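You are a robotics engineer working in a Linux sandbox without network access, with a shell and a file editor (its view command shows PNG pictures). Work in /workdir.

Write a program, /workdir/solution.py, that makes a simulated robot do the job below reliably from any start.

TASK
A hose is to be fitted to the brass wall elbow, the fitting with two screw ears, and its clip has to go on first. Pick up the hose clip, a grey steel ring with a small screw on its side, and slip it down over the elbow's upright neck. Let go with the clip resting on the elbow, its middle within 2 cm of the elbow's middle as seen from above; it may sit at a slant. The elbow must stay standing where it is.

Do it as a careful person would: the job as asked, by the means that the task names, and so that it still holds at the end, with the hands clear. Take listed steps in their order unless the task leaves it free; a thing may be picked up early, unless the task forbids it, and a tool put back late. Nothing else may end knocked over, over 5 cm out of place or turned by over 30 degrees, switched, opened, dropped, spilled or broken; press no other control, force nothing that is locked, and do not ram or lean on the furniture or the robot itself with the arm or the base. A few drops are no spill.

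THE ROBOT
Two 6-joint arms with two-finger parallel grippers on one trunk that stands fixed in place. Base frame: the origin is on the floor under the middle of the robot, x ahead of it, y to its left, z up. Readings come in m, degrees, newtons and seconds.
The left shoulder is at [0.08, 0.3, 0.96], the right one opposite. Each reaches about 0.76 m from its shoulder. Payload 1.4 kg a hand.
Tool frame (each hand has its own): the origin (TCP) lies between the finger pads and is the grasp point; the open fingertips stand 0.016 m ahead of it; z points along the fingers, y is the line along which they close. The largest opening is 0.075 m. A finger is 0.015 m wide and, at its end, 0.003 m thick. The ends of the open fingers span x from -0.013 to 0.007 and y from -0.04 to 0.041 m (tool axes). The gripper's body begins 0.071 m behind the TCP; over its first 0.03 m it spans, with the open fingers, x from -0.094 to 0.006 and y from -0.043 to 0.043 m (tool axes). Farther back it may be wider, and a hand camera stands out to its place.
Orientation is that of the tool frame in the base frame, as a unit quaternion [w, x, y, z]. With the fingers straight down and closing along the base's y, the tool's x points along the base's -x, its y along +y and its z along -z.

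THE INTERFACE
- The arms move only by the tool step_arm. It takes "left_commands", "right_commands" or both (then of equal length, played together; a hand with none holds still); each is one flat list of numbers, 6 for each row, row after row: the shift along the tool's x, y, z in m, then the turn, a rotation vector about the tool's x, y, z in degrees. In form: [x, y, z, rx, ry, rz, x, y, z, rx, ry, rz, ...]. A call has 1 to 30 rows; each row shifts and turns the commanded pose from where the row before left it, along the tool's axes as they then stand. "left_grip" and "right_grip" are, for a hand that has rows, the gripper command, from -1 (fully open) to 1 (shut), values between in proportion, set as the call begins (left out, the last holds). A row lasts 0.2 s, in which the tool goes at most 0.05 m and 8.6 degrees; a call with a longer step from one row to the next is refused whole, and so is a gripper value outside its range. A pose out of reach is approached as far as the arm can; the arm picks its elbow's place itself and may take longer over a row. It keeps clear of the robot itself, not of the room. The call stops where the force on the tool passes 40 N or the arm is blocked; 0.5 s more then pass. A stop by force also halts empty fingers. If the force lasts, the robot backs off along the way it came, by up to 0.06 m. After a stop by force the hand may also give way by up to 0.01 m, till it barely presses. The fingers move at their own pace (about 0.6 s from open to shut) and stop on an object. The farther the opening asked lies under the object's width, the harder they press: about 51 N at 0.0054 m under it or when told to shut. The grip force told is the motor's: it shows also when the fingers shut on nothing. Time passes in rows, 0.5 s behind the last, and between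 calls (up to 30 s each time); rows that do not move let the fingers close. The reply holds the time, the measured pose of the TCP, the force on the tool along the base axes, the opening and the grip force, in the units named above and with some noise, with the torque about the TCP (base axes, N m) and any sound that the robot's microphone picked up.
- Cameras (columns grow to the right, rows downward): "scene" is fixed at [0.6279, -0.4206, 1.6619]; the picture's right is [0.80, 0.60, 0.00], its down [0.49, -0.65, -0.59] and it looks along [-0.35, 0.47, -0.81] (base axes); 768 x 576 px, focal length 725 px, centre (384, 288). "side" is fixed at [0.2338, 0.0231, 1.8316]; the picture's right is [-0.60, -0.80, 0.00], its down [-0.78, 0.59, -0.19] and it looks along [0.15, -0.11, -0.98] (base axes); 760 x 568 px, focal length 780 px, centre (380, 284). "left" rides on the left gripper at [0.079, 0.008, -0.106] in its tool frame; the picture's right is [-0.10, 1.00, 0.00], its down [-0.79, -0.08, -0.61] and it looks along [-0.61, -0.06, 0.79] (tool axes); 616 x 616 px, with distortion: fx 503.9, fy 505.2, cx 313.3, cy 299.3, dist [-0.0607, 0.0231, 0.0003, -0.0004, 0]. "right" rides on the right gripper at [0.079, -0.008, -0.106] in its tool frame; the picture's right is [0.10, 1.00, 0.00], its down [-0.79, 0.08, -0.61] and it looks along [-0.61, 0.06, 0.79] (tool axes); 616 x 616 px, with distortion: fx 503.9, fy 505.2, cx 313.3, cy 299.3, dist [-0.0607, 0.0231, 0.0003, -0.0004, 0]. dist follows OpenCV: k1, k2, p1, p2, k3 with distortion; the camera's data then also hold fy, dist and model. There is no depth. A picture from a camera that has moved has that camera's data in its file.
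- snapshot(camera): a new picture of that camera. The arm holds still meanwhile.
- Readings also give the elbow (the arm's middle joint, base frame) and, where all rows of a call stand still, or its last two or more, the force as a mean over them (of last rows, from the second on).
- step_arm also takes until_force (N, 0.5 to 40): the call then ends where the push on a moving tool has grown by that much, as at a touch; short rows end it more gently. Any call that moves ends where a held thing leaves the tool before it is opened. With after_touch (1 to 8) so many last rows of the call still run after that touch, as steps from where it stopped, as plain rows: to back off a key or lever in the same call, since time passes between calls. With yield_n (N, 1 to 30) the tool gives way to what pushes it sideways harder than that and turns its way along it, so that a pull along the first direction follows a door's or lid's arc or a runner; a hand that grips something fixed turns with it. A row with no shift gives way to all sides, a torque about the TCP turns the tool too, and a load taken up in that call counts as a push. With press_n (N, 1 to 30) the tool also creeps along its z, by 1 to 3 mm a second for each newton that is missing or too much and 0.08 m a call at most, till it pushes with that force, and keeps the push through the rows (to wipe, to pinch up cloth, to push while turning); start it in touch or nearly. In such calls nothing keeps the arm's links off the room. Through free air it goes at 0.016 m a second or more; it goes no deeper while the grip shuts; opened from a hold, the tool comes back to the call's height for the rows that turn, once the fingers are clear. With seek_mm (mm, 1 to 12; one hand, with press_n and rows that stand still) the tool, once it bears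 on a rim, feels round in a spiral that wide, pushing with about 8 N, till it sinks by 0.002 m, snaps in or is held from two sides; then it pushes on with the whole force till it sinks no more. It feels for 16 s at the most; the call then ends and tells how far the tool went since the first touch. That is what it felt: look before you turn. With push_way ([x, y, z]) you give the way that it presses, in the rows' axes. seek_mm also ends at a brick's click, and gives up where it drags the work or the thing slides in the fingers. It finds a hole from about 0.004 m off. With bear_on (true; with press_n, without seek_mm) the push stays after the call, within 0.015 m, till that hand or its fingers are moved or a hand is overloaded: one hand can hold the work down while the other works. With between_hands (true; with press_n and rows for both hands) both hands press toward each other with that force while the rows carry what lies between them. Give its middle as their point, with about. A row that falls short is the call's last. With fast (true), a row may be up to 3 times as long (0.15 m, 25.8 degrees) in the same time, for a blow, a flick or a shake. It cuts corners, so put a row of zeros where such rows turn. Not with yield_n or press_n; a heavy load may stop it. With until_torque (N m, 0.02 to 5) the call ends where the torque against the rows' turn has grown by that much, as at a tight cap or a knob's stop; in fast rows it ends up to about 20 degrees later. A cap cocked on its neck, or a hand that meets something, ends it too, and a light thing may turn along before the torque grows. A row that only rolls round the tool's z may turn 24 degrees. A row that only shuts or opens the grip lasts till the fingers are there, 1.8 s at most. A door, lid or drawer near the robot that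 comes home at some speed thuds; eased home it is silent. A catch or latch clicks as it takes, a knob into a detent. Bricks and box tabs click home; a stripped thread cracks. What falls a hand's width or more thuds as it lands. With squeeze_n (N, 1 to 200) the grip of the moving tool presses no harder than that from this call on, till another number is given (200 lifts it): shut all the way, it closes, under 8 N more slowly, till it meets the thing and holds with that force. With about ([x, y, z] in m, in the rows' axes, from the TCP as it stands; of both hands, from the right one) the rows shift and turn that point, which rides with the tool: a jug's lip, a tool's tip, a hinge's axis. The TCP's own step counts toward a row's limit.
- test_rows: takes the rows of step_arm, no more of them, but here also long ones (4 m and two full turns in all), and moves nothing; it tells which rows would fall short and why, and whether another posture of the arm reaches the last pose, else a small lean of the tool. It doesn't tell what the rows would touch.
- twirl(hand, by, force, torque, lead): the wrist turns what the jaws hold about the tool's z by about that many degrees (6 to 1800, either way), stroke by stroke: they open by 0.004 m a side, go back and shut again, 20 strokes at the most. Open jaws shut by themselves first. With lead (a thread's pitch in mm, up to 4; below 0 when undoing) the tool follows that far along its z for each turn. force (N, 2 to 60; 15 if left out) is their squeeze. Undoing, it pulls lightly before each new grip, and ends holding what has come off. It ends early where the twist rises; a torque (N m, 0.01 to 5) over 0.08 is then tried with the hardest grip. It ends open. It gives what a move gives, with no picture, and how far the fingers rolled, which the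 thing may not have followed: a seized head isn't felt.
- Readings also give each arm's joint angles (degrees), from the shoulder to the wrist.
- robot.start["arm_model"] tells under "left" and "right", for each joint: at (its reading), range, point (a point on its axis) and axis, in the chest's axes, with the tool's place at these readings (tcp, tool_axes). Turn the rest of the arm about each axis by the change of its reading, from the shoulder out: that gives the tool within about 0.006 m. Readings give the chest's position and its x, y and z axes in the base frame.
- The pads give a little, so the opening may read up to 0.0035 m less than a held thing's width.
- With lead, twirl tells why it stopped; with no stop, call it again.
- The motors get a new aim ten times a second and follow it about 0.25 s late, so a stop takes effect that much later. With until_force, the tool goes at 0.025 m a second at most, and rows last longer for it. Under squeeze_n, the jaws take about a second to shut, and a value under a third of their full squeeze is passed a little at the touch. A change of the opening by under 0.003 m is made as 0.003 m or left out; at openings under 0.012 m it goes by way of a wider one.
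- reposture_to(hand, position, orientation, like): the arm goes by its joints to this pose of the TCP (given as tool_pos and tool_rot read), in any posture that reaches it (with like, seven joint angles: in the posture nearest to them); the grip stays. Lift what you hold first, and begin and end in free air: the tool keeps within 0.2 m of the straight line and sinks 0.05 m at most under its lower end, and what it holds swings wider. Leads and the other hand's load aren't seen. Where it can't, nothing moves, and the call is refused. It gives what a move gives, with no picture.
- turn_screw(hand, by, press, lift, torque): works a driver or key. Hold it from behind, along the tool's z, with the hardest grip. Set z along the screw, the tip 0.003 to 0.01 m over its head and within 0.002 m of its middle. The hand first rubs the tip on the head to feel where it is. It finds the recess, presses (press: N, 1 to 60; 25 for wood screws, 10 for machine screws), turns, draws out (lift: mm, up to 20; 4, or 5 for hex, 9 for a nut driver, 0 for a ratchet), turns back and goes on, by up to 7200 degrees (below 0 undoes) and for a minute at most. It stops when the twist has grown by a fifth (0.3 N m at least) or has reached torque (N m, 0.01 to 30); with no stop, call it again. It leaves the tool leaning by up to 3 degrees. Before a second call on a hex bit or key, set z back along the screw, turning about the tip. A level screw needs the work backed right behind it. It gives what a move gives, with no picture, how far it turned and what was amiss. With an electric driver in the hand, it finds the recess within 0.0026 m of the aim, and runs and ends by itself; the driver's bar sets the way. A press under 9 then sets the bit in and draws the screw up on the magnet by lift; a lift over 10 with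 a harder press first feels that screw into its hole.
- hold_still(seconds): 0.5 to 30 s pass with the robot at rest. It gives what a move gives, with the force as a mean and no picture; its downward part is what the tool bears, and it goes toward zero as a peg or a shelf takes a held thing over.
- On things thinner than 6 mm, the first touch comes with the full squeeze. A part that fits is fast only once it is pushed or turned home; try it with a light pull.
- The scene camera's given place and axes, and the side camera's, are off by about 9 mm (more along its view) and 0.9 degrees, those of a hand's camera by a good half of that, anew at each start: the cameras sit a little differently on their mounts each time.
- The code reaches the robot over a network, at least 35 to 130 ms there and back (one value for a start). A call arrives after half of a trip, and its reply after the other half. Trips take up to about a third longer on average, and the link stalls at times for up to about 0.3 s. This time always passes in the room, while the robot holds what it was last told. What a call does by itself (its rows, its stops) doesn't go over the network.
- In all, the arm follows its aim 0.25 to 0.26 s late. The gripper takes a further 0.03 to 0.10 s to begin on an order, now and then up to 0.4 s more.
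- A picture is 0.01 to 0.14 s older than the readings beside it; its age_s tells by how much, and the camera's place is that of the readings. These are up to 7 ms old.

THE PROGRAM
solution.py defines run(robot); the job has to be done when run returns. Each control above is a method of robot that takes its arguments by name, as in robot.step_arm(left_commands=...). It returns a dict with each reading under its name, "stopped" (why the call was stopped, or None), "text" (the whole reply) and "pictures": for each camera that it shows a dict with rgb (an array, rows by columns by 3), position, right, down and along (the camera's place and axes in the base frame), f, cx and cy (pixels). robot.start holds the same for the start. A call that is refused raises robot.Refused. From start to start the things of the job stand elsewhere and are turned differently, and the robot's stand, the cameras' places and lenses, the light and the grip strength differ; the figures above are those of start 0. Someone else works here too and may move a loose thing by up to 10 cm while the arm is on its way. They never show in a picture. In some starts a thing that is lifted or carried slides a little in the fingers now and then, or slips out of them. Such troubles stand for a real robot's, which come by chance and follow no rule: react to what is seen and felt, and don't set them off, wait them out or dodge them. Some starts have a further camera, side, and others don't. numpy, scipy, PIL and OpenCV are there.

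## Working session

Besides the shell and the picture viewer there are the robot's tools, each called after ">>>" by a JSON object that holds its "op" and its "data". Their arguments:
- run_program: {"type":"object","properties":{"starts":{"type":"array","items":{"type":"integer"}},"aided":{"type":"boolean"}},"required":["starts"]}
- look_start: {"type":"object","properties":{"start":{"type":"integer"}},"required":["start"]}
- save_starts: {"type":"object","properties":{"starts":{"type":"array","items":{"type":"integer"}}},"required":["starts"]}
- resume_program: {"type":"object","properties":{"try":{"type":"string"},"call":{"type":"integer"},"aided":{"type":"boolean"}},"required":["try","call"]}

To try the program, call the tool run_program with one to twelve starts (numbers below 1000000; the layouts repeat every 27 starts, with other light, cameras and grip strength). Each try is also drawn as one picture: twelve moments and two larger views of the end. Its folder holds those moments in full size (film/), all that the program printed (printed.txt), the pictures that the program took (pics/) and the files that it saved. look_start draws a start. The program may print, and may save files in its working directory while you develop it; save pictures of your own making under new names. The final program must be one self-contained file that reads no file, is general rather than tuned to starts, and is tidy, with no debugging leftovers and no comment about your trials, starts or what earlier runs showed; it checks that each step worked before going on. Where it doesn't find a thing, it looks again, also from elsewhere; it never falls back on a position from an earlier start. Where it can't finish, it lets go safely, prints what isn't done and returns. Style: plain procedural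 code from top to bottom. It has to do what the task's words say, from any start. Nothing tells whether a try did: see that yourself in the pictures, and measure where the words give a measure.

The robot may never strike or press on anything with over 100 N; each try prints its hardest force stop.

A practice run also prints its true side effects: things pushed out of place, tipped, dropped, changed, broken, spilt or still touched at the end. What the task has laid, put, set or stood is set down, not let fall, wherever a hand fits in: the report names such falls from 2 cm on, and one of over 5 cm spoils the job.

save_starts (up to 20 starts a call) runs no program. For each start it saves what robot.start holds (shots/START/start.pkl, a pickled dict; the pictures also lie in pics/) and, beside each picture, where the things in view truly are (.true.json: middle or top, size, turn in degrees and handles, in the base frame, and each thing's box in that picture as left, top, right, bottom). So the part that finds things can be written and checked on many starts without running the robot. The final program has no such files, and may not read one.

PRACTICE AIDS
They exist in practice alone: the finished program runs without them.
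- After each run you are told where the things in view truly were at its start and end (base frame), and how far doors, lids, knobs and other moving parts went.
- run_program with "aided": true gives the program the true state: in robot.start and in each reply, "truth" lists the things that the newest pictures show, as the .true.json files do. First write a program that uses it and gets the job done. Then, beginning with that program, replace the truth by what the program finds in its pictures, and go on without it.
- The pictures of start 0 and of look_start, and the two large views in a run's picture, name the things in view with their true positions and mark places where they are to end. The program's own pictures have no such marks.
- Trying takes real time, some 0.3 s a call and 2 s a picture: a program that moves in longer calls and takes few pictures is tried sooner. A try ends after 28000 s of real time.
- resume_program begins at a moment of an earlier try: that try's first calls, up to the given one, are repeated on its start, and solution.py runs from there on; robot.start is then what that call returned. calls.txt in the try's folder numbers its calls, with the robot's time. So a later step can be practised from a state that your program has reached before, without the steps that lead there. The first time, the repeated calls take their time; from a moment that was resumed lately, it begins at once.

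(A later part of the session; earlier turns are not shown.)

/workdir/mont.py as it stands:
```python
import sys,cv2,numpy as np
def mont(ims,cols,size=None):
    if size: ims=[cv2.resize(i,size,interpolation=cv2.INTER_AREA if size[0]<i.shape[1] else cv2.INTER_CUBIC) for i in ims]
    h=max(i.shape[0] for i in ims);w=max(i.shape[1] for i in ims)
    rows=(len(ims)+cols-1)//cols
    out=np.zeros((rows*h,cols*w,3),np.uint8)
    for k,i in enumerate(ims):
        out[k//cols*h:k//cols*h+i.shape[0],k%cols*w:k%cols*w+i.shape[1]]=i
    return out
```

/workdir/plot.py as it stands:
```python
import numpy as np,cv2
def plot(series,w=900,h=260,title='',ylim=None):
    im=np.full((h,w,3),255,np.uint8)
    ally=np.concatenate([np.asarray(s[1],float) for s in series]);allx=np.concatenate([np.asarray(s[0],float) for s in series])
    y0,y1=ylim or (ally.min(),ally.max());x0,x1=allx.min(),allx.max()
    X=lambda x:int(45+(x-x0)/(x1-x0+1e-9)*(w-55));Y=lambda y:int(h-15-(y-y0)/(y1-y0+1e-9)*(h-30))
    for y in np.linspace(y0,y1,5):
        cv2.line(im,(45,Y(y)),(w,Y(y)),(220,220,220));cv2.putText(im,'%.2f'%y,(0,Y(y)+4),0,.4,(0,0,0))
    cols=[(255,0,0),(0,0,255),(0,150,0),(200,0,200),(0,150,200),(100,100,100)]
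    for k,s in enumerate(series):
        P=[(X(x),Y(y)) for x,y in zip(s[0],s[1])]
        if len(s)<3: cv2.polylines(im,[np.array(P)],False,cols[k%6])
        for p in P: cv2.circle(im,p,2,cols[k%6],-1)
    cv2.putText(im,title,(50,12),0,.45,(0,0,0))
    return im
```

View /workdir/v/m1.jpg

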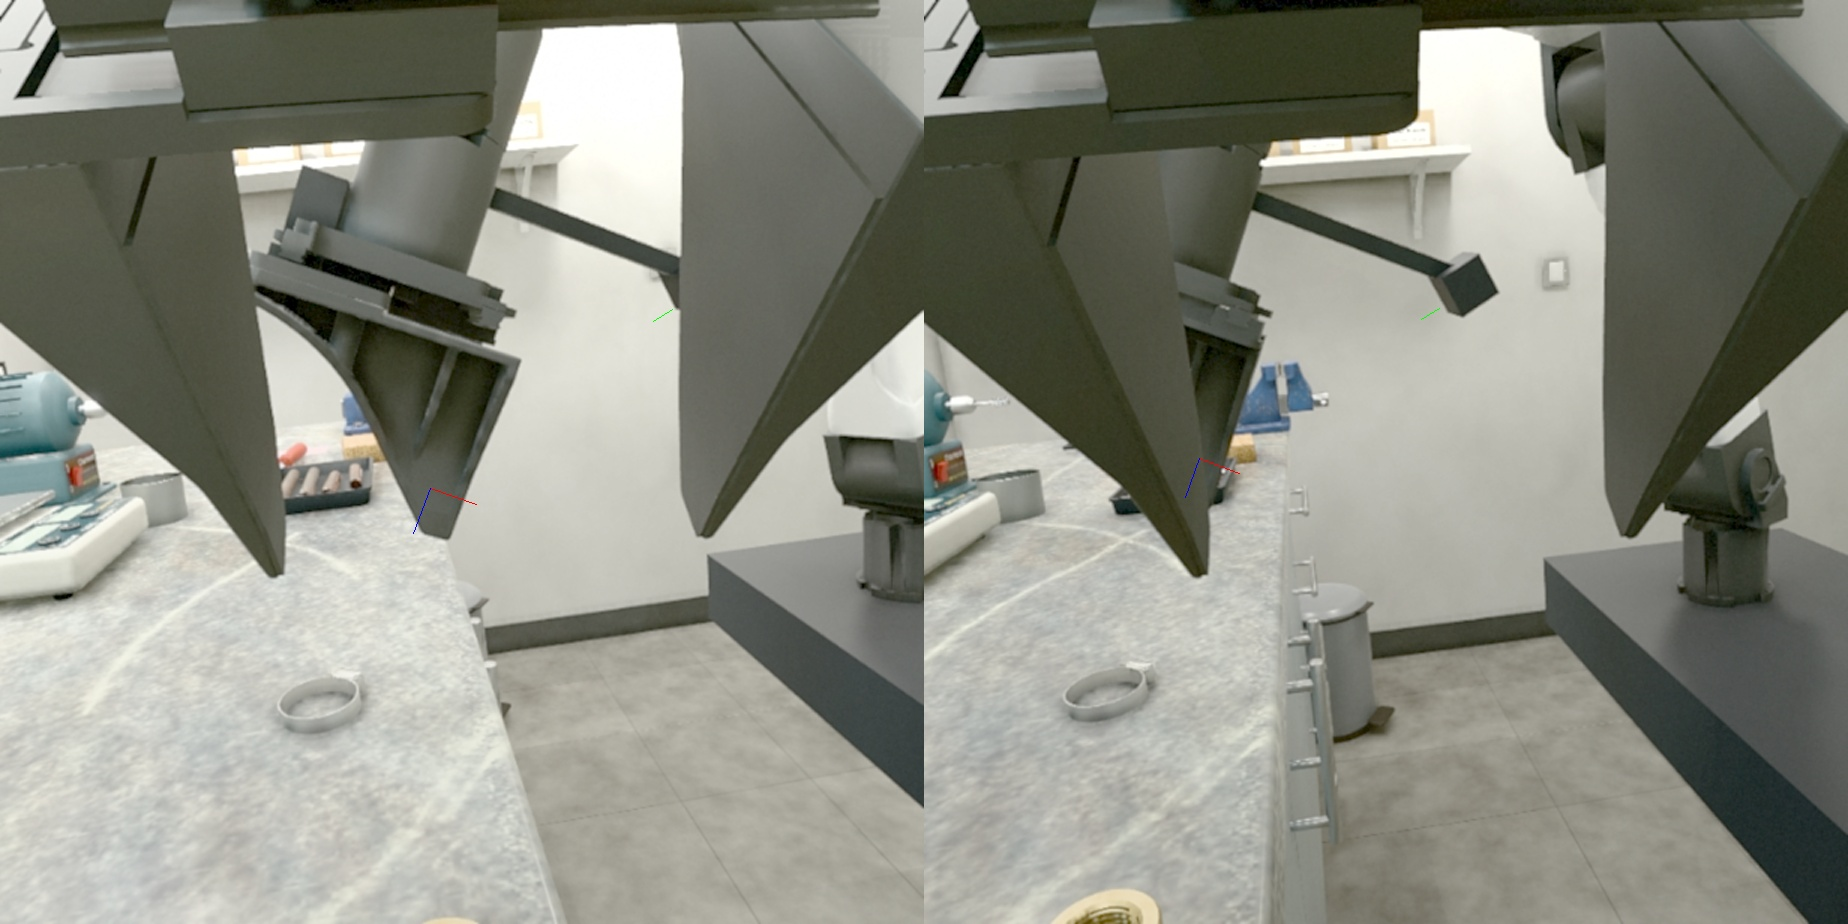

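```bash
cd /workdir; df -h . | tail -1
cat > arm.py <<'E'
import numpy as np
from scipy.spatial.transform import Rotation

UP = np.array([0.0, 0.0, 1.0])
JOINTS = [0, 1, 3, 4, 5, 6]
TIP = np.array([0.006, 0.0, 0.016])
COUNTER = 0.90


def turn(vector):
    return Rotation.from_rotvec(vector).as_matrix()


def turn_between(start, end):
    return Rotation.from_matrix(end @ start.T).as_rotvec()


def level(angle):
    return np.array([np.cos(np.radians(angle)), np.sin(np.radians(angle)), 0.0])


def bearing(vector):
    return np.degrees(np.arctan2(vector[1], vector[0]))


def wrapped(angle):
    return (angle + 180) % 360 - 180


def hand_axes(heading, lean):
    c, s = np.cos(np.radians(lean)), np.sin(np.radians(lean))
    x, z = -c * level(heading) - s * UP, s * level(heading) - c * UP
    return np.column_stack([x, np.cross(z, x), z])


def new_arm(robot, hand):
    model = robot.start["arm_model"][hand]
    chest, axes = np.array(robot.start["chest position"]), np.array(robot.start["chest axes"]).T
    arm = {"hand": hand, "reply": robot.start,
           "rest": np.array(model["at"])[JOINTS], "range": np.array(model["range"])[JOINTS],
           "points": chest + np.array(model["point"])[JOINTS] @ axes.T,
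           "spindles": np.array(model["axis"])[JOINTS] @ axes.T,
           "tcp": chest + axes @ model["tcp"],
           "tool": Rotation.from_matrix(axes @ np.array(model["tool_axes"]).T).as_matrix()}
    arm["aim"] = read_pose(arm)
    return arm


def read_pose(arm):
    w, x, y, z = arm["reply"][arm["hand"] + "_tool_rot"]
    return np.array(arm["reply"][arm["hand"] + "_tool_pos"]), Rotation.from_quat([x, y, z, w]).as_matrix()


def forward(arm, joints):
    axes, shift, points, spindles = np.eye(3), np.zeros(3), [], []
    turns = turn(arm["spindles"] * np.radians(joints - arm["rest"])[:, None])
    for point, spindle, own in zip(arm["points"], arm["spindles"], turns):
        points.append(axes @ point + shift)
        spindles.append(axes @ spindle)
        shift, axes = shift + axes @ (point - own @ point), axes @ own
    tcp = axes @ arm["tcp"] + shift
    return tcp, axes @ arm["tool"], np.vstack([np.cross(spindles, tcp - points).T, np.transpose(spindles)])


def joints_for(arm, tcp, axes, bend=30):
    low, high = arm["range"].T + [[4], [-4]]
    low[2] = bend
    joints, weight = arm["rest"].copy(), np.repeat([1, 0.2], 3)
    for _ in range(25):
        at, at_axes, jacobian = forward(arm, joints)
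        error = weight * np.r_[tcp - at, turn_between(at_axes, axes)]
        if np.linalg.norm(error) < 5e-5:
            return joints
        jacobian = weight[:, None] * jacobian
        step = np.degrees(np.linalg.solve(jacobian.T @ jacobian + 1e-5 * np.eye(6), jacobian.T @ error))
        joints = np.clip(joints + step * min(1, 20 / np.abs(step).max()), low, high)
    return None


def send(robot, arm, tcp, axes, pace=0.025, **options):
    at, at_axes = arm["aim"]
    spin = at_axes.T @ turn_between(at_axes, axes)
    count = int(min(30, max(np.linalg.norm(tcp - at) / pace, np.degrees(np.linalg.norm(spin)) / 5) + 1))
    rows = [np.r_[(at_axes @ turn(spin * k / count)).T @ (tcp - at), np.degrees(spin)] / count for k in range(count)]
    arm["reply"] = robot.step_arm(**{arm["hand"] + "_commands": np.ravel(rows).tolist()}, **options)
    arm["aim"] = read_pose(arm) if arm["reply"]["stopped"] else (tcp, axes)
E
cat > devlog.py <<'E'


def run(robot):
    import pickle, traceback
    log = [("start", {}, robot.start)]
    class Spy:
        start = robot.start
        Refused = robot.Refused
        def __getattr__(self, name):
            def call(**kw):
                r = getattr(robot, name)(**kw)
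                log.append((name, kw, r))
                return r
            return call
    global DEVLOG
    DEVLOG = log
    try:
        _run(Spy())
    finally:
        pickle.dump(log, open("log.pkl", "wb"))
E
cat > exp.py <<'E'
def note(tag, **kw):
    DEVLOG.append(("note", dict(kw, tag=tag), None))

def truth(r):
    T={t['name']:t for t in r['truth']}
    out={}
    if 'hose clip' in T:
        c=T['hose clip'];out['clip']=np.array(c['centre'])+0.0035*level(c['yaw']+90);out['screw']=c['yaw']-90
    if 'round brass wall elbow' in T:
        e=T['round brass wall elbow'];out['elbow']=np.array(e['centre'])+0.005*level(e['yaw']+90)
    return out

def tip_at(point, heading, lean, back, up):
    axes=hand_axes(heading,lean)
    return np.r_[point[:2],COUNTER+up]-back*level(heading)-axes@TIP,axes

def plan(arms,T):
    opts=[]
    for arm in arms:
        for lean in range(24,46,3):
            for off in range(-50,51,5):
                hd=bearing(T['clip']-arm['points'][0])+off
                a=abs(wrapped(2*(T['screw']-hd)))/2
                far=np.linalg.norm((T['clip']-arm['points'][0])[:2])
                opts.append((lean+.15*abs(off)+(max(0,a-35)*1.5 if a<82 else 10)+far*10,len(opts),arm,hd,lean))
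    for need in (1,0):
      for cost,_,arm,hd,lean in sorted(opts):
        if joints_for(arm,*tip_at(T['clip'],hd,lean,0,.012)) is None: continue
        if need and joints_for(arm,*tip_at(T['elbow'],bearing(T['elbow']-arm['points'][0]),lean+4,0,.048)) is None: continue
        return arm,hd,lean,need,cost

def go(robot,arm,tcp,axes,pace=.025,limit=1):
    at,A=read_pose(arm)
    d=tcp-at;d[2]=max(d[2],-limit)
    send(robot,arm,arm['aim'][0]+d,turn(turn_between(A,axes))@arm['aim'][1],pace)
    note('go',goal=at+d,axes=axes,aim=arm['aim'],hand=arm['hand'])

def _run(robot):
    arms=[new_arm(robot,h) for h in ('left','right')]
    T=truth(robot.start)
    arm,hd,lean,need,cost=plan(arms,T)
    print(arm['hand'],round(hd),lean,need,round(cost))
    def snap(tag,cam=None):
        note(tag,hand=arm['hand'],heading=hd,lean=lean);s=robot.snapshot(camera=cam or arm['hand']);T.update(truth(s))
    p,A=read_pose(arm);go(robot,arm,p+[0,0,.13],A)
    c=T['clip'].copy()
    go(robot,arm,*tip_at(c,hd,lean,.10,.12));snap('far')
    go(robot,arm,*tip_at(c,hd,lean,.05,.075));snap('look1')
    go(robot,arm,*tip_at(c,hd,lean,.02,.04),.01);snap('look2');snap('scene','scene')
    if np.linalg.norm(T['clip']-c)>.01: return
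    for k in range(3): go(robot,arm,*tip_at(c,hd,lean,.002,.018),.004,.01)
    snap('look3')
    if np.linalg.norm(T['clip']-c)>.01: return
    for k in range(6): go(robot,arm,*tip_at(c,hd,lean,.002,.002),.004,.004)
    snap('down')
    send(robot,arm,*arm['aim'],**{arm['hand']+'_grip':1,'squeeze_n':25})
    arm['reply']=robot.hold_still(seconds=1);snap('shut')
    p,A=read_pose(arm);go(robot,arm,p+[0,0,.07]-.04*level(hd),A,.015);snap('lifted')
    if not need: return
    e=T['elbow'].copy();hd=bearing(e-arm['points'][0]);lean+=4
    go(robot,arm,*tip_at(e,hd,lean,.05,.085));snap('elbow1')
    go(robot,arm,*tip_at(e,hd,lean,.02,.065),.01);snap('elbow2')
    if np.linalg.norm(T['elbow']-e)>.01: return
    for k in range(4): go(robot,arm,*tip_at(e,hd,lean,.002,.046),.004,.006)
    snap('elbow3')
E
cat arm.py exp.py devlog.py > solution.py; python3 -c "
import solution as S,pickle,json,time
class R: pass
for n in range(27):
    R.start=pickle.load(open(f'shots/{n}/start.pkl','rb'));R.start['truth']=json.load(open(f'shots/{n}/pics/000_scene.true.json'))['things']
    arms=[S.new_arm(R,h) for h in ('left','right')];T=S.truth(R.start);t=time.time()
    arm,hd,lean,need,cost=S.plan(arms,T)
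    print(n,arm['hand'],'off',round(hd-S.bearing(T['clip']-arm['points'][0])),'lean',lean,need,'screw',round(S.wrapped(T['screw']-hd)),round(cost),round(time.time()-t,1))
"
```

```text
/dev/vda        252G  1.8G   80G   3% /
0 right off 0 lean 24 1 screw -145 29 0.0
1 left off 35 lean 36 1 screw -145 47 0.4
2 left off -40 lean 30 1 screw 147 41 0.1
3 left off 0 lean 30 1 screw -146 35 0.1
4 right off 0 lean 45 1 screw 34 51 0.3
5 right off 5 lean 36 1 screw 97 53 0.4
6 right off 0 lean 27 1 screw 6 33 0.0
7 right off 35 lean 24 1 screw -146 34 0.0
8 right off 0 lean 33 1 screw -21 39 0.2
9 left off 45 lean 24 1 screw 32 36 0.1
10 right off 0 lean 24 1 screw -148 28 0.0
11 right off 30 lean 36 1 screw -147 46 0.2
12 right off 0 lean 24 1 screw -146 29 0.0
13 right off 35 lean 33 1 screw 34 43 0.1
14 right off -10 lean 36 1 screw 85 53 0.3
15 right off -30 lean 33 1 screw 146 43 0.3
16 left off 0 lean 39 1 screw 19 45 0.4
17 right off -25 lean 24 1 screw -33 33 0.0
18 right off 0 lean 33 1 screw 11 39 0.1
19 right off 50 lean 24 1 screw 34 36 0.0
20 right off 25 lean 24 1 screw -145 32 0.0
21 left off 15 lean 27 1 screw -146 33 0.1
22 left off 0 lean 30 1 screw -17 36 0.1
23 right off 0 lean 24 1 screw -90 39 0.1
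24 right off -5 lean 36 1 screw 148 43 0.3
25 left off 25 lean 24 1 screw -147 32 0.0
26 right off 0 lean 39 1 screw -167 45 0.3
```

>>> {"op": "run_program", "data": {"starts": [108,109,110,111,112,113,114,115,116,117,118,119], "aided": true}}

```text
start 108: the program ran to its end; ended at 7 s after 8 calls; force stops 0; side effects: hose clip was dragged, not carried; picture: runs/007_start108/film.png
truly, at the start (base frame, m): hose clip middle [0.489, -0.164, 0.906], turned -37.0 degrees; round brass wall elbow middle [0.446, 0.045, 0.917], turned 90.0 degrees; left door of the right cupboard middle [0.429, -0.201, 0.505], turned to 0.0 degrees (shut 0.0, open 108.0); right door of the left cupboard middle [0.429, 0.201, 0.505], turned to 0.0 degrees (shut 0.0, open 108.0); copper coupling middle [0.725, -0.144, 0.909], turned -90.0 degrees; copper coupling middle [0.701, -0.088, 0.909], turned -67.0 degrees; tee bin middle [0.735, 0.425, 0.926], turned -90.0 degrees; short copper tube middle [0.516, -0.695, 0.912], turned -92.0 degrees
truly, at the end (base frame, m): hose clip middle [0.527, -0.088, 0.906], turned -44.0 degrees; round brass wall elbow middle [0.446, 0.045, 0.917], turned 90.0 degrees; copper coupling middle [0.701, -0.088, 0.909], turned -67.0 degrees; copper coupling middle [0.689, -0.053, 0.909], turned -113.0 degrees; copper coupling middle [0.725, -0.144, 0.909], turned -90.0 degrees; copper coupling middle [0.723, -0.12, 0.909], turned 178.0 degrees; copper coupling middle [0.707, -0.059, 0.909], turned -111.0 degrees; copper coupling middle [0.724, -0.097, 0.909], turned -90.0 degrees; copper coupling middle [0.725, -0.066, 0.909], turned -112.0 degrees; copper coupling middle [0.747, -0.147, 0.909], turned -71.0 degrees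; copper coupling middle [0.71, -0.03, 0.909], turned -109.0 degrees; copper coupling middle [0.748, -0.097, 0.909], turned -168.0 degrees; copper coupling middle [0.741, -0.072, 0.909], turned -114.0 degrees; copper coupling middle [0.76, -0.194, 0.909], turned -93.0 degrees; copper coupling middle [0.735, -0.043, 0.909], turned 167.0 degrees; copper coupling middle [0.761, -0.117, 0.909], turned -72.0 degrees
truly, parts that move: left door of the right cupboard turns from 0 (shut) to 108 (open) degrees: 0 at the start, 0 to 0 on the way, 0 at the end; right door of the left cupboard turns from 0 (shut) to 108 (open) degrees: 0 at the start, 0 to 0 on the way, 0 at the end
right 18 24 1 29

start 109: the program ran to its end; ended at 33 s after 33 calls; force stops 0; side effects: hose clip is still touched; picture: runs/007_start109/film.png
truly, at the start (base frame, m): hose clip middle [0.551, 0.003, 0.906], turned -51.0 degrees; round brass wall elbow middle [0.501, 0.218, 0.917], turned -44.0 degrees; left door of the right cupboard middle [0.429, -0.201, 0.505], turned to 0.0 degrees (shut 0.0, open 108.0); right door of the left cupboard middle [0.429, 0.201, 0.505], turned to 0.0 degrees (shut 0.0, open 108.0); copper coupling middle [0.725, -0.144, 0.909], turned -90.0 degrees; tee bin middle [0.735, 0.425, 0.926], turned -90.0 degrees; copper coupling middle [0.701, -0.088, 0.909], turned -67.0 degrees
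truly, at the end (base frame, m): hose clip middle [0.5, 0.22, 0.95], turned -66.0 degrees; round brass wall elbow middle [0.501, 0.218, 0.917], turned -44.0 degrees; tee bin middle [0.735, 0.425, 0.926], turned -90.0 degrees; copper coupling middle [0.735, 0.021, 0.909], turned -176.0 degrees; short copper elbow middle [0.812, 0.232, 0.909], turned 16.0 degrees; copper slip coupling middle [0.718, -0.003, 0.909], turned -110.0 degrees; copper coupling middle [0.757, 0.035, 0.909], turned -52.0 degrees; copper coupling middle [0.71, -0.03, 0.909], turned -109.0 degrees; copper coupling middle [0.779, 0.046, 0.909], turned -153.0 degrees; copper coupling middle [0.689, -0.053, 0.909], turned -113.0 degrees; short copper elbow middle [0.832, 0.17, 0.909], turned 61.0 degrees; short copper elbow middle [0.842, 0.258, 0.909], turned -82.0 degrees; short copper elbow middle [0.842, 0.203, 0.909], turned 16.0 degrees; copper slip coupling middle [0.738, -0.024, 0.909], turned 164.0 degrees; copper coupling middle [0.757, -0.006, 0.909], turned -49.0 degrees; copper coupling middle [0.77, 0.006, 0.909], turned -48.0 degrees
truly, parts that move: left door of the right cupboard turns from 0 (shut) to 108 (open) degrees: 0 at the start, 0 to 0 on the way, 0 at the end; right door of the left cupboard turns from 0 (shut) to 108 (open) degrees: 0 at the start, 0 to 0 on the way, 0 at the end
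left 4 36 1 47

start 110: the program ran to its end; ended at 9 s after 8 calls; force stops 0; side effects: hose clip was dragged, not carried; picture: runs/007_start110/film.png
truly, at the start (base frame, m): hose clip middle [0.538, 0.034, 0.906], turned 168.0 degrees; round brass wall elbow middle [0.556, 0.17, 0.917], turned 163.0 degrees; right door of the left cupboard middle [0.429, 0.251, 0.505], turned to 0.0 degrees (shut 0.0, open 108.0); left door of the right cupboard middle [0.429, -0.151, 0.505], turned to 0.0 degrees (shut 0.0, open 108.0); scale power key middle [0.735, -0.38, 0.947], slid to -0.0 (shut 0.0, open 0.002)
truly, at the end (base frame, m): hose clip middle [0.589, 0.043, 0.906], turned 136.0 degrees; round brass wall elbow middle [0.556, 0.17, 0.917], turned 163.0 degrees; copper coupling middle [0.689, -0.003, 0.909], turned -113.0 degrees; copper coupling middle [0.71, 0.02, 0.909], turned -109.0 degrees; copper coupling middle [0.707, -0.009, 0.909], turned -111.0 degrees; copper slip coupling middle [0.718, 0.047, 0.909], turned -110.0 degrees; copper coupling middle [0.701, -0.038, 0.909], turned -67.0 degrees; copper coupling middle [0.735, 0.071, 0.909], turned -176.0 degrees; copper coupling middle [0.725, -0.016, 0.909], turned -112.0 degrees; copper slip coupling middle [0.738, 0.026, 0.909], turned 164.0 degrees; copper coupling middle [0.735, 0.007, 0.909], turned 167.0 degrees; copper coupling middle [0.724, -0.047, 0.909], turned -90.0 degrees; copper coupling middle [0.741, -0.022, 0.909], turned -114.0 degrees; copper coupling middle [0.757, 0.044, 0.909], turned -49.0 degrees; copper coupling middle [0.757, 0.085, 0.909], turned -52.0 degrees; copper coupling middle [0.723, -0.07, 0.909], turned 178.0 degrees
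truly, parts that move: right door of the left cupboard turns from 0 (shut) to 108 (open) degrees: 0 at the start, 0 to 0 on the way, 0 at the end; left door of the right cupboard turns from 0 (shut) to 108 (open) degrees: 0 at the start, 0 to 0 on the way, 0 at the end; scale power key slides from 0 (shut) to 2 (open) mm: -0 at the start, -0 to -0 on the way, -0 at the end
left -69 30 1 41

start 111: the program ran to its end; ended at 31 s after 33 calls; force stops 0; side effects: hose clip is still touched; picture: runs/007_start111/film.png
truly, at the start (base frame, m): hose clip middle [0.472, 0.122, 0.906], turned -79.0 degrees; round brass wall elbow middle [0.617, 0.194, 0.917], turned -7.0 degrees; right door of the left cupboard middle [0.429, 0.251, 0.505], turned to 0.0 degrees (shut 0.0, open 108.0); left door of the right cupboard middle [0.429, -0.151, 0.505], turned to 0.0 degrees (shut 0.0, open 108.0)
truly, at the end (base frame, m): hose clip middle [0.612, 0.198, 0.938], turned -61.0 degrees; round brass wall elbow middle [0.617, 0.194, 0.917], turned -7.0 degrees; copper coupling middle [0.735, 0.071, 0.909], turned -176.0 degrees; copper coupling middle [0.757, 0.085, 0.909], turned -52.0 degrees; copper slip coupling middle [0.718, 0.047, 0.909], turned -110.0 degrees; copper coupling middle [0.779, 0.096, 0.909], turned -153.0 degrees; copper coupling middle [0.71, 0.02, 0.909], turned -109.0 degrees; short copper elbow middle [0.812, 0.282, 0.909], turned 16.0 degrees; copper coupling middle [0.757, 0.044, 0.909], turned -49.0 degrees; copper coupling middle [0.77, 0.056, 0.909], turned -48.0 degrees; copper slip coupling middle [0.738, 0.026, 0.909], turned 164.0 degrees; copper coupling middle [0.786, 0.074, 0.909], turned -63.0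 degrees; copper coupling middle [0.689, -0.003, 0.909], turned -113.0 degrees; short copper elbow middle [0.832, 0.22, 0.909], turned 61.0 degrees; copper coupling middle [0.805, 0.08, 0.909], turned -67.0 degrees; copper coupling middle [0.735, 0.007, 0.909], turned 167.0 degrees
truly, parts that move: right door of the left cupboard turns from 0 (shut) to 108 (open) degrees: 0 at the start, 0 to 0 on the way, 0 at the end; left door of the right cupboard turns from 0 (shut) to 108 (open) degrees: 0 at the start, 0 to 0 on the way, 0 at the end
left -23 30 1 35

start 112: the program ran to its end; ended at 8 s after 8 calls; force stops 0; side effects: hose clip was dragged, not carried; picture: runs/007_start112/film.png
truly, at the start (base frame, m): hose clip middle [0.589, -0.034, 0.906], turned 151.0 degrees; round brass wall elbow middle [0.488, 0.18, 0.917], turned -40.0 degrees; left door of the right cupboard middle [0.479, -0.201, 0.505], turned to 0.0 degrees (shut 0.0, open 108.0); right door of the left cupboard middle [0.479, 0.201, 0.505], turned to 0.0 degrees (shut 0.0, open 108.0); tee bin middle [0.785, 0.425, 0.926], turned -90.0 degrees; copper coupling middle [0.775, -0.144, 0.909], turned -90.0 degrees; copper coupling middle [0.751, -0.088, 0.909], turned -67.0 degrees; copper coupling middle [0.773, -0.12, 0.909], turned 178.0 degrees; copper coupling middle [0.739, -0.053, 0.909], turned -113.0 degrees; copper coupling middle [0.81, -0.194, 0.909], turned -93.0 degrees; copper coupling middle [0.774, -0.097, 0.909], turned -90.0 degrees; copper coupling middle [0.797, -0.147, 0.909], turned -71.0 degrees; copper coupling middle [0.757, -0.059, 0.909], turned -111.0 degrees; copper slip coupling middle [0.819, -0.167, 0.909], turned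 -163.0 degrees; copper coupling middle [0.775, -0.066, 0.909], turned -112.0 degrees; copper coupling middle [0.816, -0.144, 0.909], turned -73.0 degrees
truly, at the end (base frame, m): hose clip middle [0.519, -0.007, 0.906], turned -158.0 degrees; round brass wall elbow middle [0.488, 0.18, 0.917], turned -40.0 degrees; copper coupling middle [0.739, -0.053, 0.909], turned -113.0 degrees; copper coupling middle [0.751, -0.088, 0.909], turned -67.0 degrees; copper coupling middle [0.757, -0.059, 0.909], turned -111.0 degrees; copper coupling middle [0.76, -0.03, 0.909], turned -109.0 degrees; copper slip coupling middle [0.768, -0.003, 0.909], turned -110.0 degrees; copper coupling middle [0.775, -0.066, 0.909], turned -112.0 degrees; copper coupling middle [0.774, -0.097, 0.909], turned -90.0 degrees; copper coupling middle [0.785, -0.043, 0.909], turned 167.0 degrees; copper coupling middle [0.773, -0.12, 0.909], turned 178.0 degrees; copper slip coupling middle [0.788, -0.024, 0.909], turned 164.0 degrees; copper coupling middle [0.791, -0.072, 0.909], turned -114.0 degrees; copper coupling middle [0.785, 0.021, 0.909], turned -176.0 degrees; copper coupling middle [0.775, -0.144, 0.909], turned -90.0 degrees; copper coupling middle [0.798, -0.097, 0.909], turned -168.0 degrees
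truly, parts that move: left door of the right cupboard turns from 0 (shut) to 108 (open) degrees: 0 at the start, 0 to 0 on the way, 0 at the end; right door of the left cupboard turns from 0 (shut) to 108 (open) degrees: 0 at the start, 0 to 0 on the way, 0 at the end
right 27 45 1 51

start 113: the program ran to its end; ended at 8 s after 8 calls; force stops 0; side effects: hose clip was dragged, not carried; picture: runs/007_start113/film.png
truly, at the start (base frame, m): hose clip middle [0.653, -0.308, 0.906], turned -169.0 degrees; round brass wall elbow middle [0.591, -0.084, 0.917], turned -114.0 degrees; left door of the right cupboard middle [0.479, -0.201, 0.505], turned to 0.0 degrees (shut 0.0, open 108.0); right door of the left cupboard middle [0.479, 0.201, 0.505], turned to 0.0 degrees (shut 0.0, open 108.0); copper coupling middle [0.775, -0.144, 0.909], turned -90.0 degrees; copper coupling middle [0.751, -0.088, 0.909], turned -67.0 degrees; scale power key middle [0.785, -0.43, 0.947], slid to -0.0 (shut 0.0, open 0.002); copper coupling middle [0.773, -0.12, 0.909], turned 178.0 degrees; copper coupling middle [0.739, -0.053, 0.909], turned -113.0 degrees; copper coupling middle [0.81, -0.194, 0.909], turned -93.0 degrees; copper coupling middle [0.774, -0.097, 0.909], turned -90.0 degrees; copper coupling middle [0.797, -0.147, 0.909], turned -71.0 degrees; tare key middle [0.785, -0.475, 0.947], slid to -0.0 (shut 0.0, open 0.002); short copper tube middle [0.566, -0.695, 0.912], turned -92.0 degrees; copper coupling middle [0.757, -0.059, 0.909], turned -111.0 degrees; copper slip coupling middle [0.819, -0.167, 0.909], turned -163.0 degrees
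truly, at the end (base frame, m): hose clip middle [0.656, -0.393, 0.906], turned -163.0 degrees; round brass wall elbow middle [0.591, -0.084, 0.917], turned -114.0 degrees; scale power key middle [0.785, -0.43, 0.947], slid to -0.0 (shut 0.0, open 0.002); copper coupling middle [0.81, -0.194, 0.909], turned -93.0 degrees; tare key middle [0.785, -0.475, 0.947], slid to -0.0 (shut 0.0, open 0.002); copper coupling middle [0.775, -0.144, 0.909], turned -90.0 degrees; copper coupling middle [0.797, -0.147, 0.909], turned -71.0 degrees; copper slip coupling middle [0.819, -0.167, 0.909], turned -163.0 degrees; copper coupling middle [0.773, -0.12, 0.909], turned 178.0 degrees; copper coupling middle [0.84, -0.185, 0.909], turned -58.0 degrees; copper coupling middle [0.852, -0.206, 0.909], turned -148.0 degrees; copper coupling middle [0.816, -0.144, 0.909], turned -73.0 degrees; sample key middle [0.785, -0.522, 0.947], slid to -0.0 (shut 0.0, open 0.002); copper coupling middle [0.751, -0.088, 0.909], turned -67.0 degrees; copper coupling middle [0.774, -0.097, 0.909], turned -90.0 degrees; copper coupling middle [0.878, -0.219, 0.909], turned -173.0 degrees
truly, parts that move: left door of the right cupboard turns from 0 (shut) to 108 (open) degrees: 0 at the start, 0 to 0 on the way, 0 at the end; right door of the left cupboard turns from 0 (shut) to 108 (open) degrees: 0 at the start, 0 to 0 on the way, 0 at the end; scale power key slides from 0 (shut) to 2 (open) mm: -0 at the start, -0 to -0 on the way, -0 at the end; tare key slides from 0 (shut) to 2 (open) mm: -0 at the start, -0 to -0 on the way, -0 at the end; sample key slides from 0 (shut) to 2 (open) mm: -0 at the start, -0 to -0 on the way, -0 at the end
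right 4 36 1 53

start 114: the program ran to its end; ended at 7 s after 8 calls; force stops 0; side effects: hose clip was dragged, not carried; picture: runs/007_start114/film.png
truly, at the start (base frame, m): hose clip middle [0.623, -0.291, 0.906], turned 97.0 degrees; round brass wall elbow middle [0.505, -0.058, 0.917], turned -136.0 degrees; left door of the right cupboard middle [0.429, -0.251, 0.505], turned to 0.0 degrees (shut 0.0, open 108.0); right door of the left cupboard middle [0.429, 0.151, 0.505], turned to 0.0 degrees (shut 0.0, open 108.0); copper coupling middle [0.701, -0.138, 0.909], turned -67.0 degrees; copper coupling middle [0.689, -0.103, 0.909], turned -113.0 degrees; copper coupling middle [0.725, -0.194, 0.909], turned -90.0 degrees; copper coupling middle [0.723, -0.17, 0.909], turned 178.0 degrees; tee bin middle [0.735, 0.375, 0.926], turned -90.0 degrees; copper coupling middle [0.707, -0.109, 0.909], turned -111.0 degrees; copper coupling middle [0.724, -0.147, 0.909], turned -90.0 degrees
truly, at the end (base frame, m): hose clip middle [0.542, -0.302, 0.906], turned 95.0 degrees; round brass wall elbow middle [0.505, -0.058, 0.917], turned -136.0 degrees; copper coupling middle [0.725, -0.194, 0.909], turned -90.0 degrees; copper coupling middle [0.76, -0.244, 0.909], turned -93.0 degrees; copper coupling middle [0.723, -0.17, 0.909], turned 178.0 degrees; copper coupling middle [0.747, -0.197, 0.909], turned -71.0 degrees; copper coupling middle [0.701, -0.138, 0.909], turned -67.0 degrees; copper slip coupling middle [0.769, -0.217, 0.909], turned -163.0 degrees; copper coupling middle [0.724, -0.147, 0.909], turned -90.0 degrees; copper coupling middle [0.766, -0.194, 0.909], turned -73.0 degrees; copper coupling middle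 [0.79, -0.235, 0.909], turned -58.0 degrees; copper coupling middle [0.761, -0.167, 0.909], turned -72.0 degrees; copper coupling middle [0.802, -0.256, 0.909], turned -148.0 degrees; copper coupling middle [0.748, -0.147, 0.909], turned -168.0 degrees; copper coupling middle [0.689, -0.103, 0.909], turned -113.0 degrees; copper coupling middle [0.707, -0.109, 0.909], turned -111.0 degrees
truly, parts that move: left door of the right cupboard turns from 0 (shut) to 108 (open) degrees: 0 at the start, 0 to 0 on the way, 0 at the end; right door of the left cupboard turns from 0 (shut) to 108 (open) degrees: 0 at the start, 0 to 0 on the way, 0 at the end; scale power key slides from 0 (shut) to 2 (open) mm: -0 at the start, -0 to -0 on the way, -0 at the end
right 1 27 1 33

start 115: the program ran to its end; ended at 8 s after 8 calls; force stops 0; side effects: hose clip was dragged, not carried; picture: runs/007_start115/film.png
truly, at the start (base frame, m): hose clip middle [0.543, -0.098, 0.906], turned 2.0 degrees; round brass wall elbow middle [0.481, -0.014, 0.917], turned -12.0 degrees; left door of the right cupboard middle [0.429, -0.251, 0.505], turned to 0.0 degrees (shut 0.0, open 108.0); copper coupling middle [0.701, -0.138, 0.909], turned -67.0 degrees; right door of the left cupboard middle [0.429, 0.151, 0.505], turned to 0.0 degrees (shut 0.0, open 108.0); copper coupling middle [0.689, -0.103, 0.909], turned -113.0 degrees; copper coupling middle [0.725, -0.194, 0.909], turned -90.0 degrees; copper coupling middle [0.723, -0.17, 0.909], turned 178.0 degrees; tee bin middle [0.735, 0.375, 0.926], turned -90.0 degrees; copper coupling middle [0.707, -0.109, 0.909], turned -111.0 degrees; copper coupling middle [0.724, -0.147, 0.909], turned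 -90.0 degrees
truly, at the end (base frame, m): hose clip middle [0.503, -0.166, 0.906], turned -17.0 degrees; round brass wall elbow middle [0.481, -0.014, 0.917], turned -12.0 degrees; copper coupling middle [0.689, -0.103, 0.909], turned -113.0 degrees; copper coupling middle [0.701, -0.138, 0.909], turned -67.0 degrees; copper coupling middle [0.707, -0.109, 0.909], turned -111.0 degrees; copper coupling middle [0.71, -0.08, 0.909], turned -109.0 degrees; copper coupling middle [0.725, -0.116, 0.909], turned -112.0 degrees; copper coupling middle [0.724, -0.147, 0.909], turned -90.0 degrees; copper slip coupling middle [0.718, -0.053, 0.909], turned -110.0 degrees; copper coupling middle [0.723, -0.17, 0.909], turned 178.0 degrees; copper coupling middle [0.735, -0.093, 0.909], turned 167.0 degrees; copper coupling middle [0.725, -0.194, 0.909], turned -90.0 degrees; copper coupling middle [0.741, -0.122, 0.909], turned -114.0 degrees; copper slip coupling middle [0.738, -0.074, 0.909], turned 164.0 degrees; copper coupling middle [0.748, -0.147, 0.909], turned -168.0 degrees; copper coupling middle [0.735, -0.029, 0.909], turned -176.0 degrees
truly, parts that move: left door of the right cupboard turns from 0 (shut) to 108 (open) degrees: 0 at the start, 0 to 0 on the way, 0 at the end; right door of the left cupboard turns from 0 (shut) to 108 (open) degrees: 0 at the start, 0 to 0 on the way, 0 at the end
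right 58 24 1 34

start 116: the program ran to its end; ended at 8 s after 8 calls; force stops 0; side effects: hose clip was dragged, not carried; picture: runs/007_start116/film.png
truly, at the start (base frame, m): hose clip middle [0.58, -0.024, 0.906], turned 97.0 degrees; round brass wall elbow middle [0.484, 0.005, 0.917], turned 105.0 degrees; left door of the right cupboard middle [0.429, -0.201, 0.505], turned to 0.0 degrees (shut 0.0, open 108.0); right door of the left cupboard middle [0.429, 0.201, 0.505], turned to 0.0 degrees (shut 0.0, open 108.0); copper coupling middle [0.725, -0.144, 0.909], turned -90.0 degrees; copper coupling middle [0.701, -0.088, 0.909], turned -67.0 degrees; tee bin middle [0.735, 0.425, 0.926], turned -90.0 degrees
truly, at the end (base frame, m): hose clip middle [0.546, 0.05, 0.906], turned 149.0 degrees; round brass wall elbow middle [0.484, 0.005, 0.917], turned 105.0 degrees; copper coupling middle [0.689, -0.053, 0.909], turned -113.0 degrees; copper coupling middle [0.707, -0.059, 0.909], turned -111.0 degrees; copper coupling middle [0.71, -0.03, 0.909], turned -109.0 degrees; copper coupling middle [0.701, -0.088, 0.909], turned -67.0 degrees; copper slip coupling middle [0.718, -0.003, 0.909], turned -110.0 degrees; copper coupling middle [0.725, -0.066, 0.909], turned -112.0 degrees; copper coupling middle [0.735, -0.043, 0.909], turned 167.0 degrees; copper coupling middle [0.724, -0.097, 0.909], turned -90.0 degrees; copper slip coupling middle [0.738, -0.024, 0.909], turned 164.0 degrees; copper coupling middle [0.735, 0.021, 0.909], turned -176.0 degrees; copper coupling middle [0.723, -0.12, 0.909], turned 178.0 degrees; copper coupling middle [0.741, -0.072, 0.909], turned -114.0 degrees; copper coupling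 middle [0.725, -0.144, 0.909], turned -90.0 degrees; copper coupling middle [0.748, -0.097, 0.909], turned -168.0 degrees
truly, parts that move: left door of the right cupboard turns from 0 (shut) to 108 (open) degrees: 0 at the start, 0 to 0 on the way, 0 at the end; right door of the left cupboard turns from 0 (shut) to 108 (open) degrees: 0 at the start, 0 to 0 on the way, 0 at the end
right 28 33 1 39

start 117: the program ran to its end; ended at 8 s after 8 calls; force stops 0; side effects: hose clip was dragged, not carried; picture: runs/007_start117/film.png
truly, at the start (base frame, m): hose clip middle [0.492, 0.077, 0.906], turned 139.0 degrees; round brass wall elbow middle [0.606, 0.266, 0.917], turned 149.0 degrees; right door of the left cupboard middle [0.479, 0.201, 0.505], turned to 0.0 degrees (shut 0.0, open 108.0); left door of the right cupboard middle [0.479, -0.201, 0.505], turned to 0.0 degrees (shut 0.0, open 108.0); copper coupling middle [0.775, -0.144, 0.909], turned -90.0 degrees; tee bin middle [0.785, 0.425, 0.926], turned -90.0 degrees; copper coupling middle [0.751, -0.088, 0.909], turned -67.0 degrees; copper coupling middle [0.773, -0.12, 0.909], turned 178.0 degrees; copper coupling middle [0.739, -0.053, 0.909], turned -113.0 degrees; copper coupling middle [0.81, -0.194, 0.909], turned -93.0 degrees; copper coupling middle [0.774, -0.097, 0.909], turned -90.0 degrees; copper coupling middle [0.797, -0.147, 0.909], turned -71.0 degrees; copper coupling middle [0.757, -0.059, 0.909], turned -111.0 degrees; copper slip coupling middle [0.819, -0.167, 0.909], turned -163.0 degrees; copper coupling middle [0.775, -0.066, 0.909], turned -112.0 degrees; copper coupling middle [0.816, -0.144, 0.909], turned -73.0 degrees
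truly, at the end (base frame, m): hose clip middle [0.543, 0.031, 0.906], turned 117.0 degrees; round brass wall elbow middle [0.606, 0.266, 0.917], turned 149.0 degrees; copper coupling middle [0.739, -0.053, 0.909], turned -113.0 degrees; copper coupling middle [0.76, -0.03, 0.909], turned -109.0 degrees; copper slip coupling middle [0.768, -0.003, 0.909], turned -110.0 degrees; copper coupling middle [0.757, -0.059, 0.909], turned -111.0 degrees; copper coupling middle [0.785, 0.021, 0.909], turned -176.0 degrees; copper coupling middle [0.751, -0.088, 0.909], turned -67.0 degrees; copper slip coupling middle [0.788, -0.024, 0.909], turned 164.0 degrees; copper coupling middle [0.775, -0.066, 0.909], turned -112.0 degrees; copper coupling middle [0.785, -0.043, 0.909], turned 167.0 degrees; copper coupling middle [0.807, 0.035, 0.909], turned -52.0 degrees; copper coupling middle [0.807, -0.006, 0.909], turned -49.0 degrees; copper coupling middle [0.774, -0.097, 0.909], turned -90.0 degrees; copper coupling middle [0.791, -0.072, 0.909], turned -114.0 degrees; copper coupling middle [0.82, 0.006, 0.909], turned -48.0 degrees
truly, parts that move: right door of the left cupboard turns from 0 (shut) to 108 (open) degrees: 0 at the start, 0 to 0 on the way, 0 at the end; left door of the right cupboard turns from 0 (shut) to 108 (open) degrees: 0 at the start, 0 to 0 on the way, 0 at the end
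left 17 24 1 36

start 118: the program ran to its end; ended at 33 s after 33 calls; force stops 0; side effects: hose clip is still touched; picture: runs/007_start118/film.png
truly, at the start (base frame, m): hose clip middle [0.46, -0.267, 0.906], turned -53.0 degrees; round brass wall elbow middle [0.438, 0.036, 0.917], turned 96.0 degrees; left door of the right cupboard middle [0.429, -0.201, 0.505], turned to 0.0 degrees (shut 0.0, open 108.0); right door of the left cupboard middle [0.429, 0.201, 0.505], turned to 0.0 degrees (shut 0.0, open 108.0); copper coupling middle [0.725, -0.144, 0.909], turned -90.0 degrees; copper coupling middle [0.701, -0.088, 0.909], turned -67.0 degrees
truly, at the end (base frame, m): hose clip middle [0.426, 0.039, 0.949], turned -15.0 degrees; round brass wall elbow middle [0.438, 0.036, 0.917], turned 96.0 degrees; copper coupling middle [0.689, -0.053, 0.909], turned -113.0 degrees; copper coupling middle [0.71, -0.03, 0.909], turned -109.0 degrees; copper slip coupling middle [0.718, -0.003, 0.909], turned -110.0 degrees; copper coupling middle [0.707, -0.059, 0.909], turned -111.0 degrees; copper coupling middle [0.701, -0.088, 0.909], turned -67.0 degrees; copper coupling middle [0.735, 0.021, 0.909], turned -176.0 degrees; copper coupling middle [0.725, -0.066, 0.909], turned -112.0 degrees; copper slip coupling middle [0.738, -0.024, 0.909], turned 164.0 degrees; copper coupling middle [0.735, -0.043, 0.909], turned 167.0 degrees; copper coupling middle [0.724, -0.097, 0.909], turned -90.0 degrees; copper coupling middle [0.757, 0.035, 0.909], turned -52.0 degrees; copper coupling middle [0.757, -0.006, 0.909], turned -49.0 degrees; copper coupling middle [0.741, -0.072, 0.909], turned -114.0 degrees; copper coupling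 middle [0.723, -0.12, 0.909], turned 178.0 degrees
truly, parts that move: left door of the right cupboard turns from 0 (shut) to 108 (open) degrees: 0 at the start, 0 to 0 on the way, 0 at the end; right door of the left cupboard turns from 0 (shut) to 108 (open) degrees: 0 at the start, 0 to 0 on the way, 0 at the end; scale power key slides from 0 (shut) to 2 (open) mm: -0 at the start, -0 to -0 on the way, -0 at the end; tare key slides from 0 (shut) to 2 (open) mm: -0 at the start, -0 to -0 on the way, -0 at the end
right 5 24 1 28

start 119: the program ran to its end; ended at 8 s after 8 calls; force stops 0; side effects: hose clip was dragged, not carried; picture: runs/007_start119/film.png
truly, at the start (base frame, m): hose clip middle [0.579, -0.073, 0.906], turned -3.0 degrees; round brass wall elbow middle [0.5, 0.121, 0.917], turned -158.0 degrees; left door of the right cupboard middle [0.429, -0.201, 0.505], turned to 0.0 degrees (shut 0.0, open 108.0); right door of the left cupboard middle [0.429, 0.201, 0.505], turned to 0.0 degrees (shut 0.0, open 108.0); copper coupling middle [0.725, -0.144, 0.909], turned -90.0 degrees; copper coupling middle [0.701, -0.088, 0.909], turned -67.0 degrees; tee bin middle [0.735, 0.425, 0.926], turned -90.0 degrees; short copper tube middle [0.516, -0.695, 0.912], turned -92.0 degrees
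truly, at the end (base frame, m): hose clip middle [0.609, 0.011, 0.906], turned 4.0 degrees; round brass wall elbow middle [0.5, 0.121, 0.917], turned -158.0 degrees; copper coupling middle [0.689, -0.053, 0.909], turned -113.0 degrees; copper coupling middle [0.701, -0.088, 0.909], turned -67.0 degrees; copper coupling middle [0.707, -0.059, 0.909], turned -111.0 degrees; copper coupling middle [0.71, -0.03, 0.909], turned -109.0 degrees; copper coupling middle [0.724, -0.097, 0.909], turned -90.0 degrees; copper coupling middle [0.723, -0.12, 0.909], turned 178.0 degrees; copper coupling middle [0.725, -0.066, 0.909], turned -112.0 degrees; copper coupling middle [0.725, -0.144, 0.909], turned -90.0 degrees; copper coupling middle [0.735, -0.043, 0.909], turned 167.0 degrees; copper slip coupling middle [0.718, -0.003, 0.909], turned -110.0 degrees; copper coupling middle [0.741, -0.072, 0.909], turned -114.0 degrees; copper coupling middle [0.748, -0.097, 0.909], turned -168.0 degrees; copper slip coupling middle [0.738, -0.024, 0.909], turned 164.0 degrees; copper coupling middle [0.747, -0.147, 0.909], turned -71.0 degrees
truly, parts that move: left door of the right cupboard turns from 0 (shut) to 108 (open) degrees: 0 at the start, 0 to 0 on the way, 0 at the end; right door of the left cupboard turns from 0 (shut) to 108 (open) degrees: 0 at the start, 0 to 0 on the way, 0 at the end
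right 54 36 1 46
```

```bash
cd /workdir
cat > data.py <<'E'
import pickle,glob,numpy as np
def shots(pattern,cams=('left','right')):
    for d in sorted(glob.glob(pattern)):
        try: L=pickle.load(open(d+'/log.pkl','rb'))
        except Exception: continue
        last=None;nt={}
        for name,kw,r in L:
            if name=='note': nt=kw
            elif name=='snapshot':
                if kw['camera'] in cams: yield dict(run=d.split('/')[-1],tag=nt.get('tag'),note=nt,cam=kw['camera'],pic=r['pictures'][kw['camera']],truth=r.get('truth'),reply=last,start=L[0][2])
            elif r is not None and 'left_tool_pos' in r: last=r
E
python3 -c "
from data import *
from mont import *
ims=[]
for s in shots('runs/007_start11[18]'):
    if s['tag'] in ('look1','down','shut','lifted','elbow1','elbow2','elbow3','look3'):
        im=s['pic']['rgb'][::-1,::-1,::-1][200:].copy(); cv2.putText(im,s['run'][-3:]+s['tag'],(10,30),0,1,(0,255,255),2); ims.append(im)
cv2.imwrite('v/m1.jpg',mont(ims,4,(480,324)))
"
```

```text
(no output)
```

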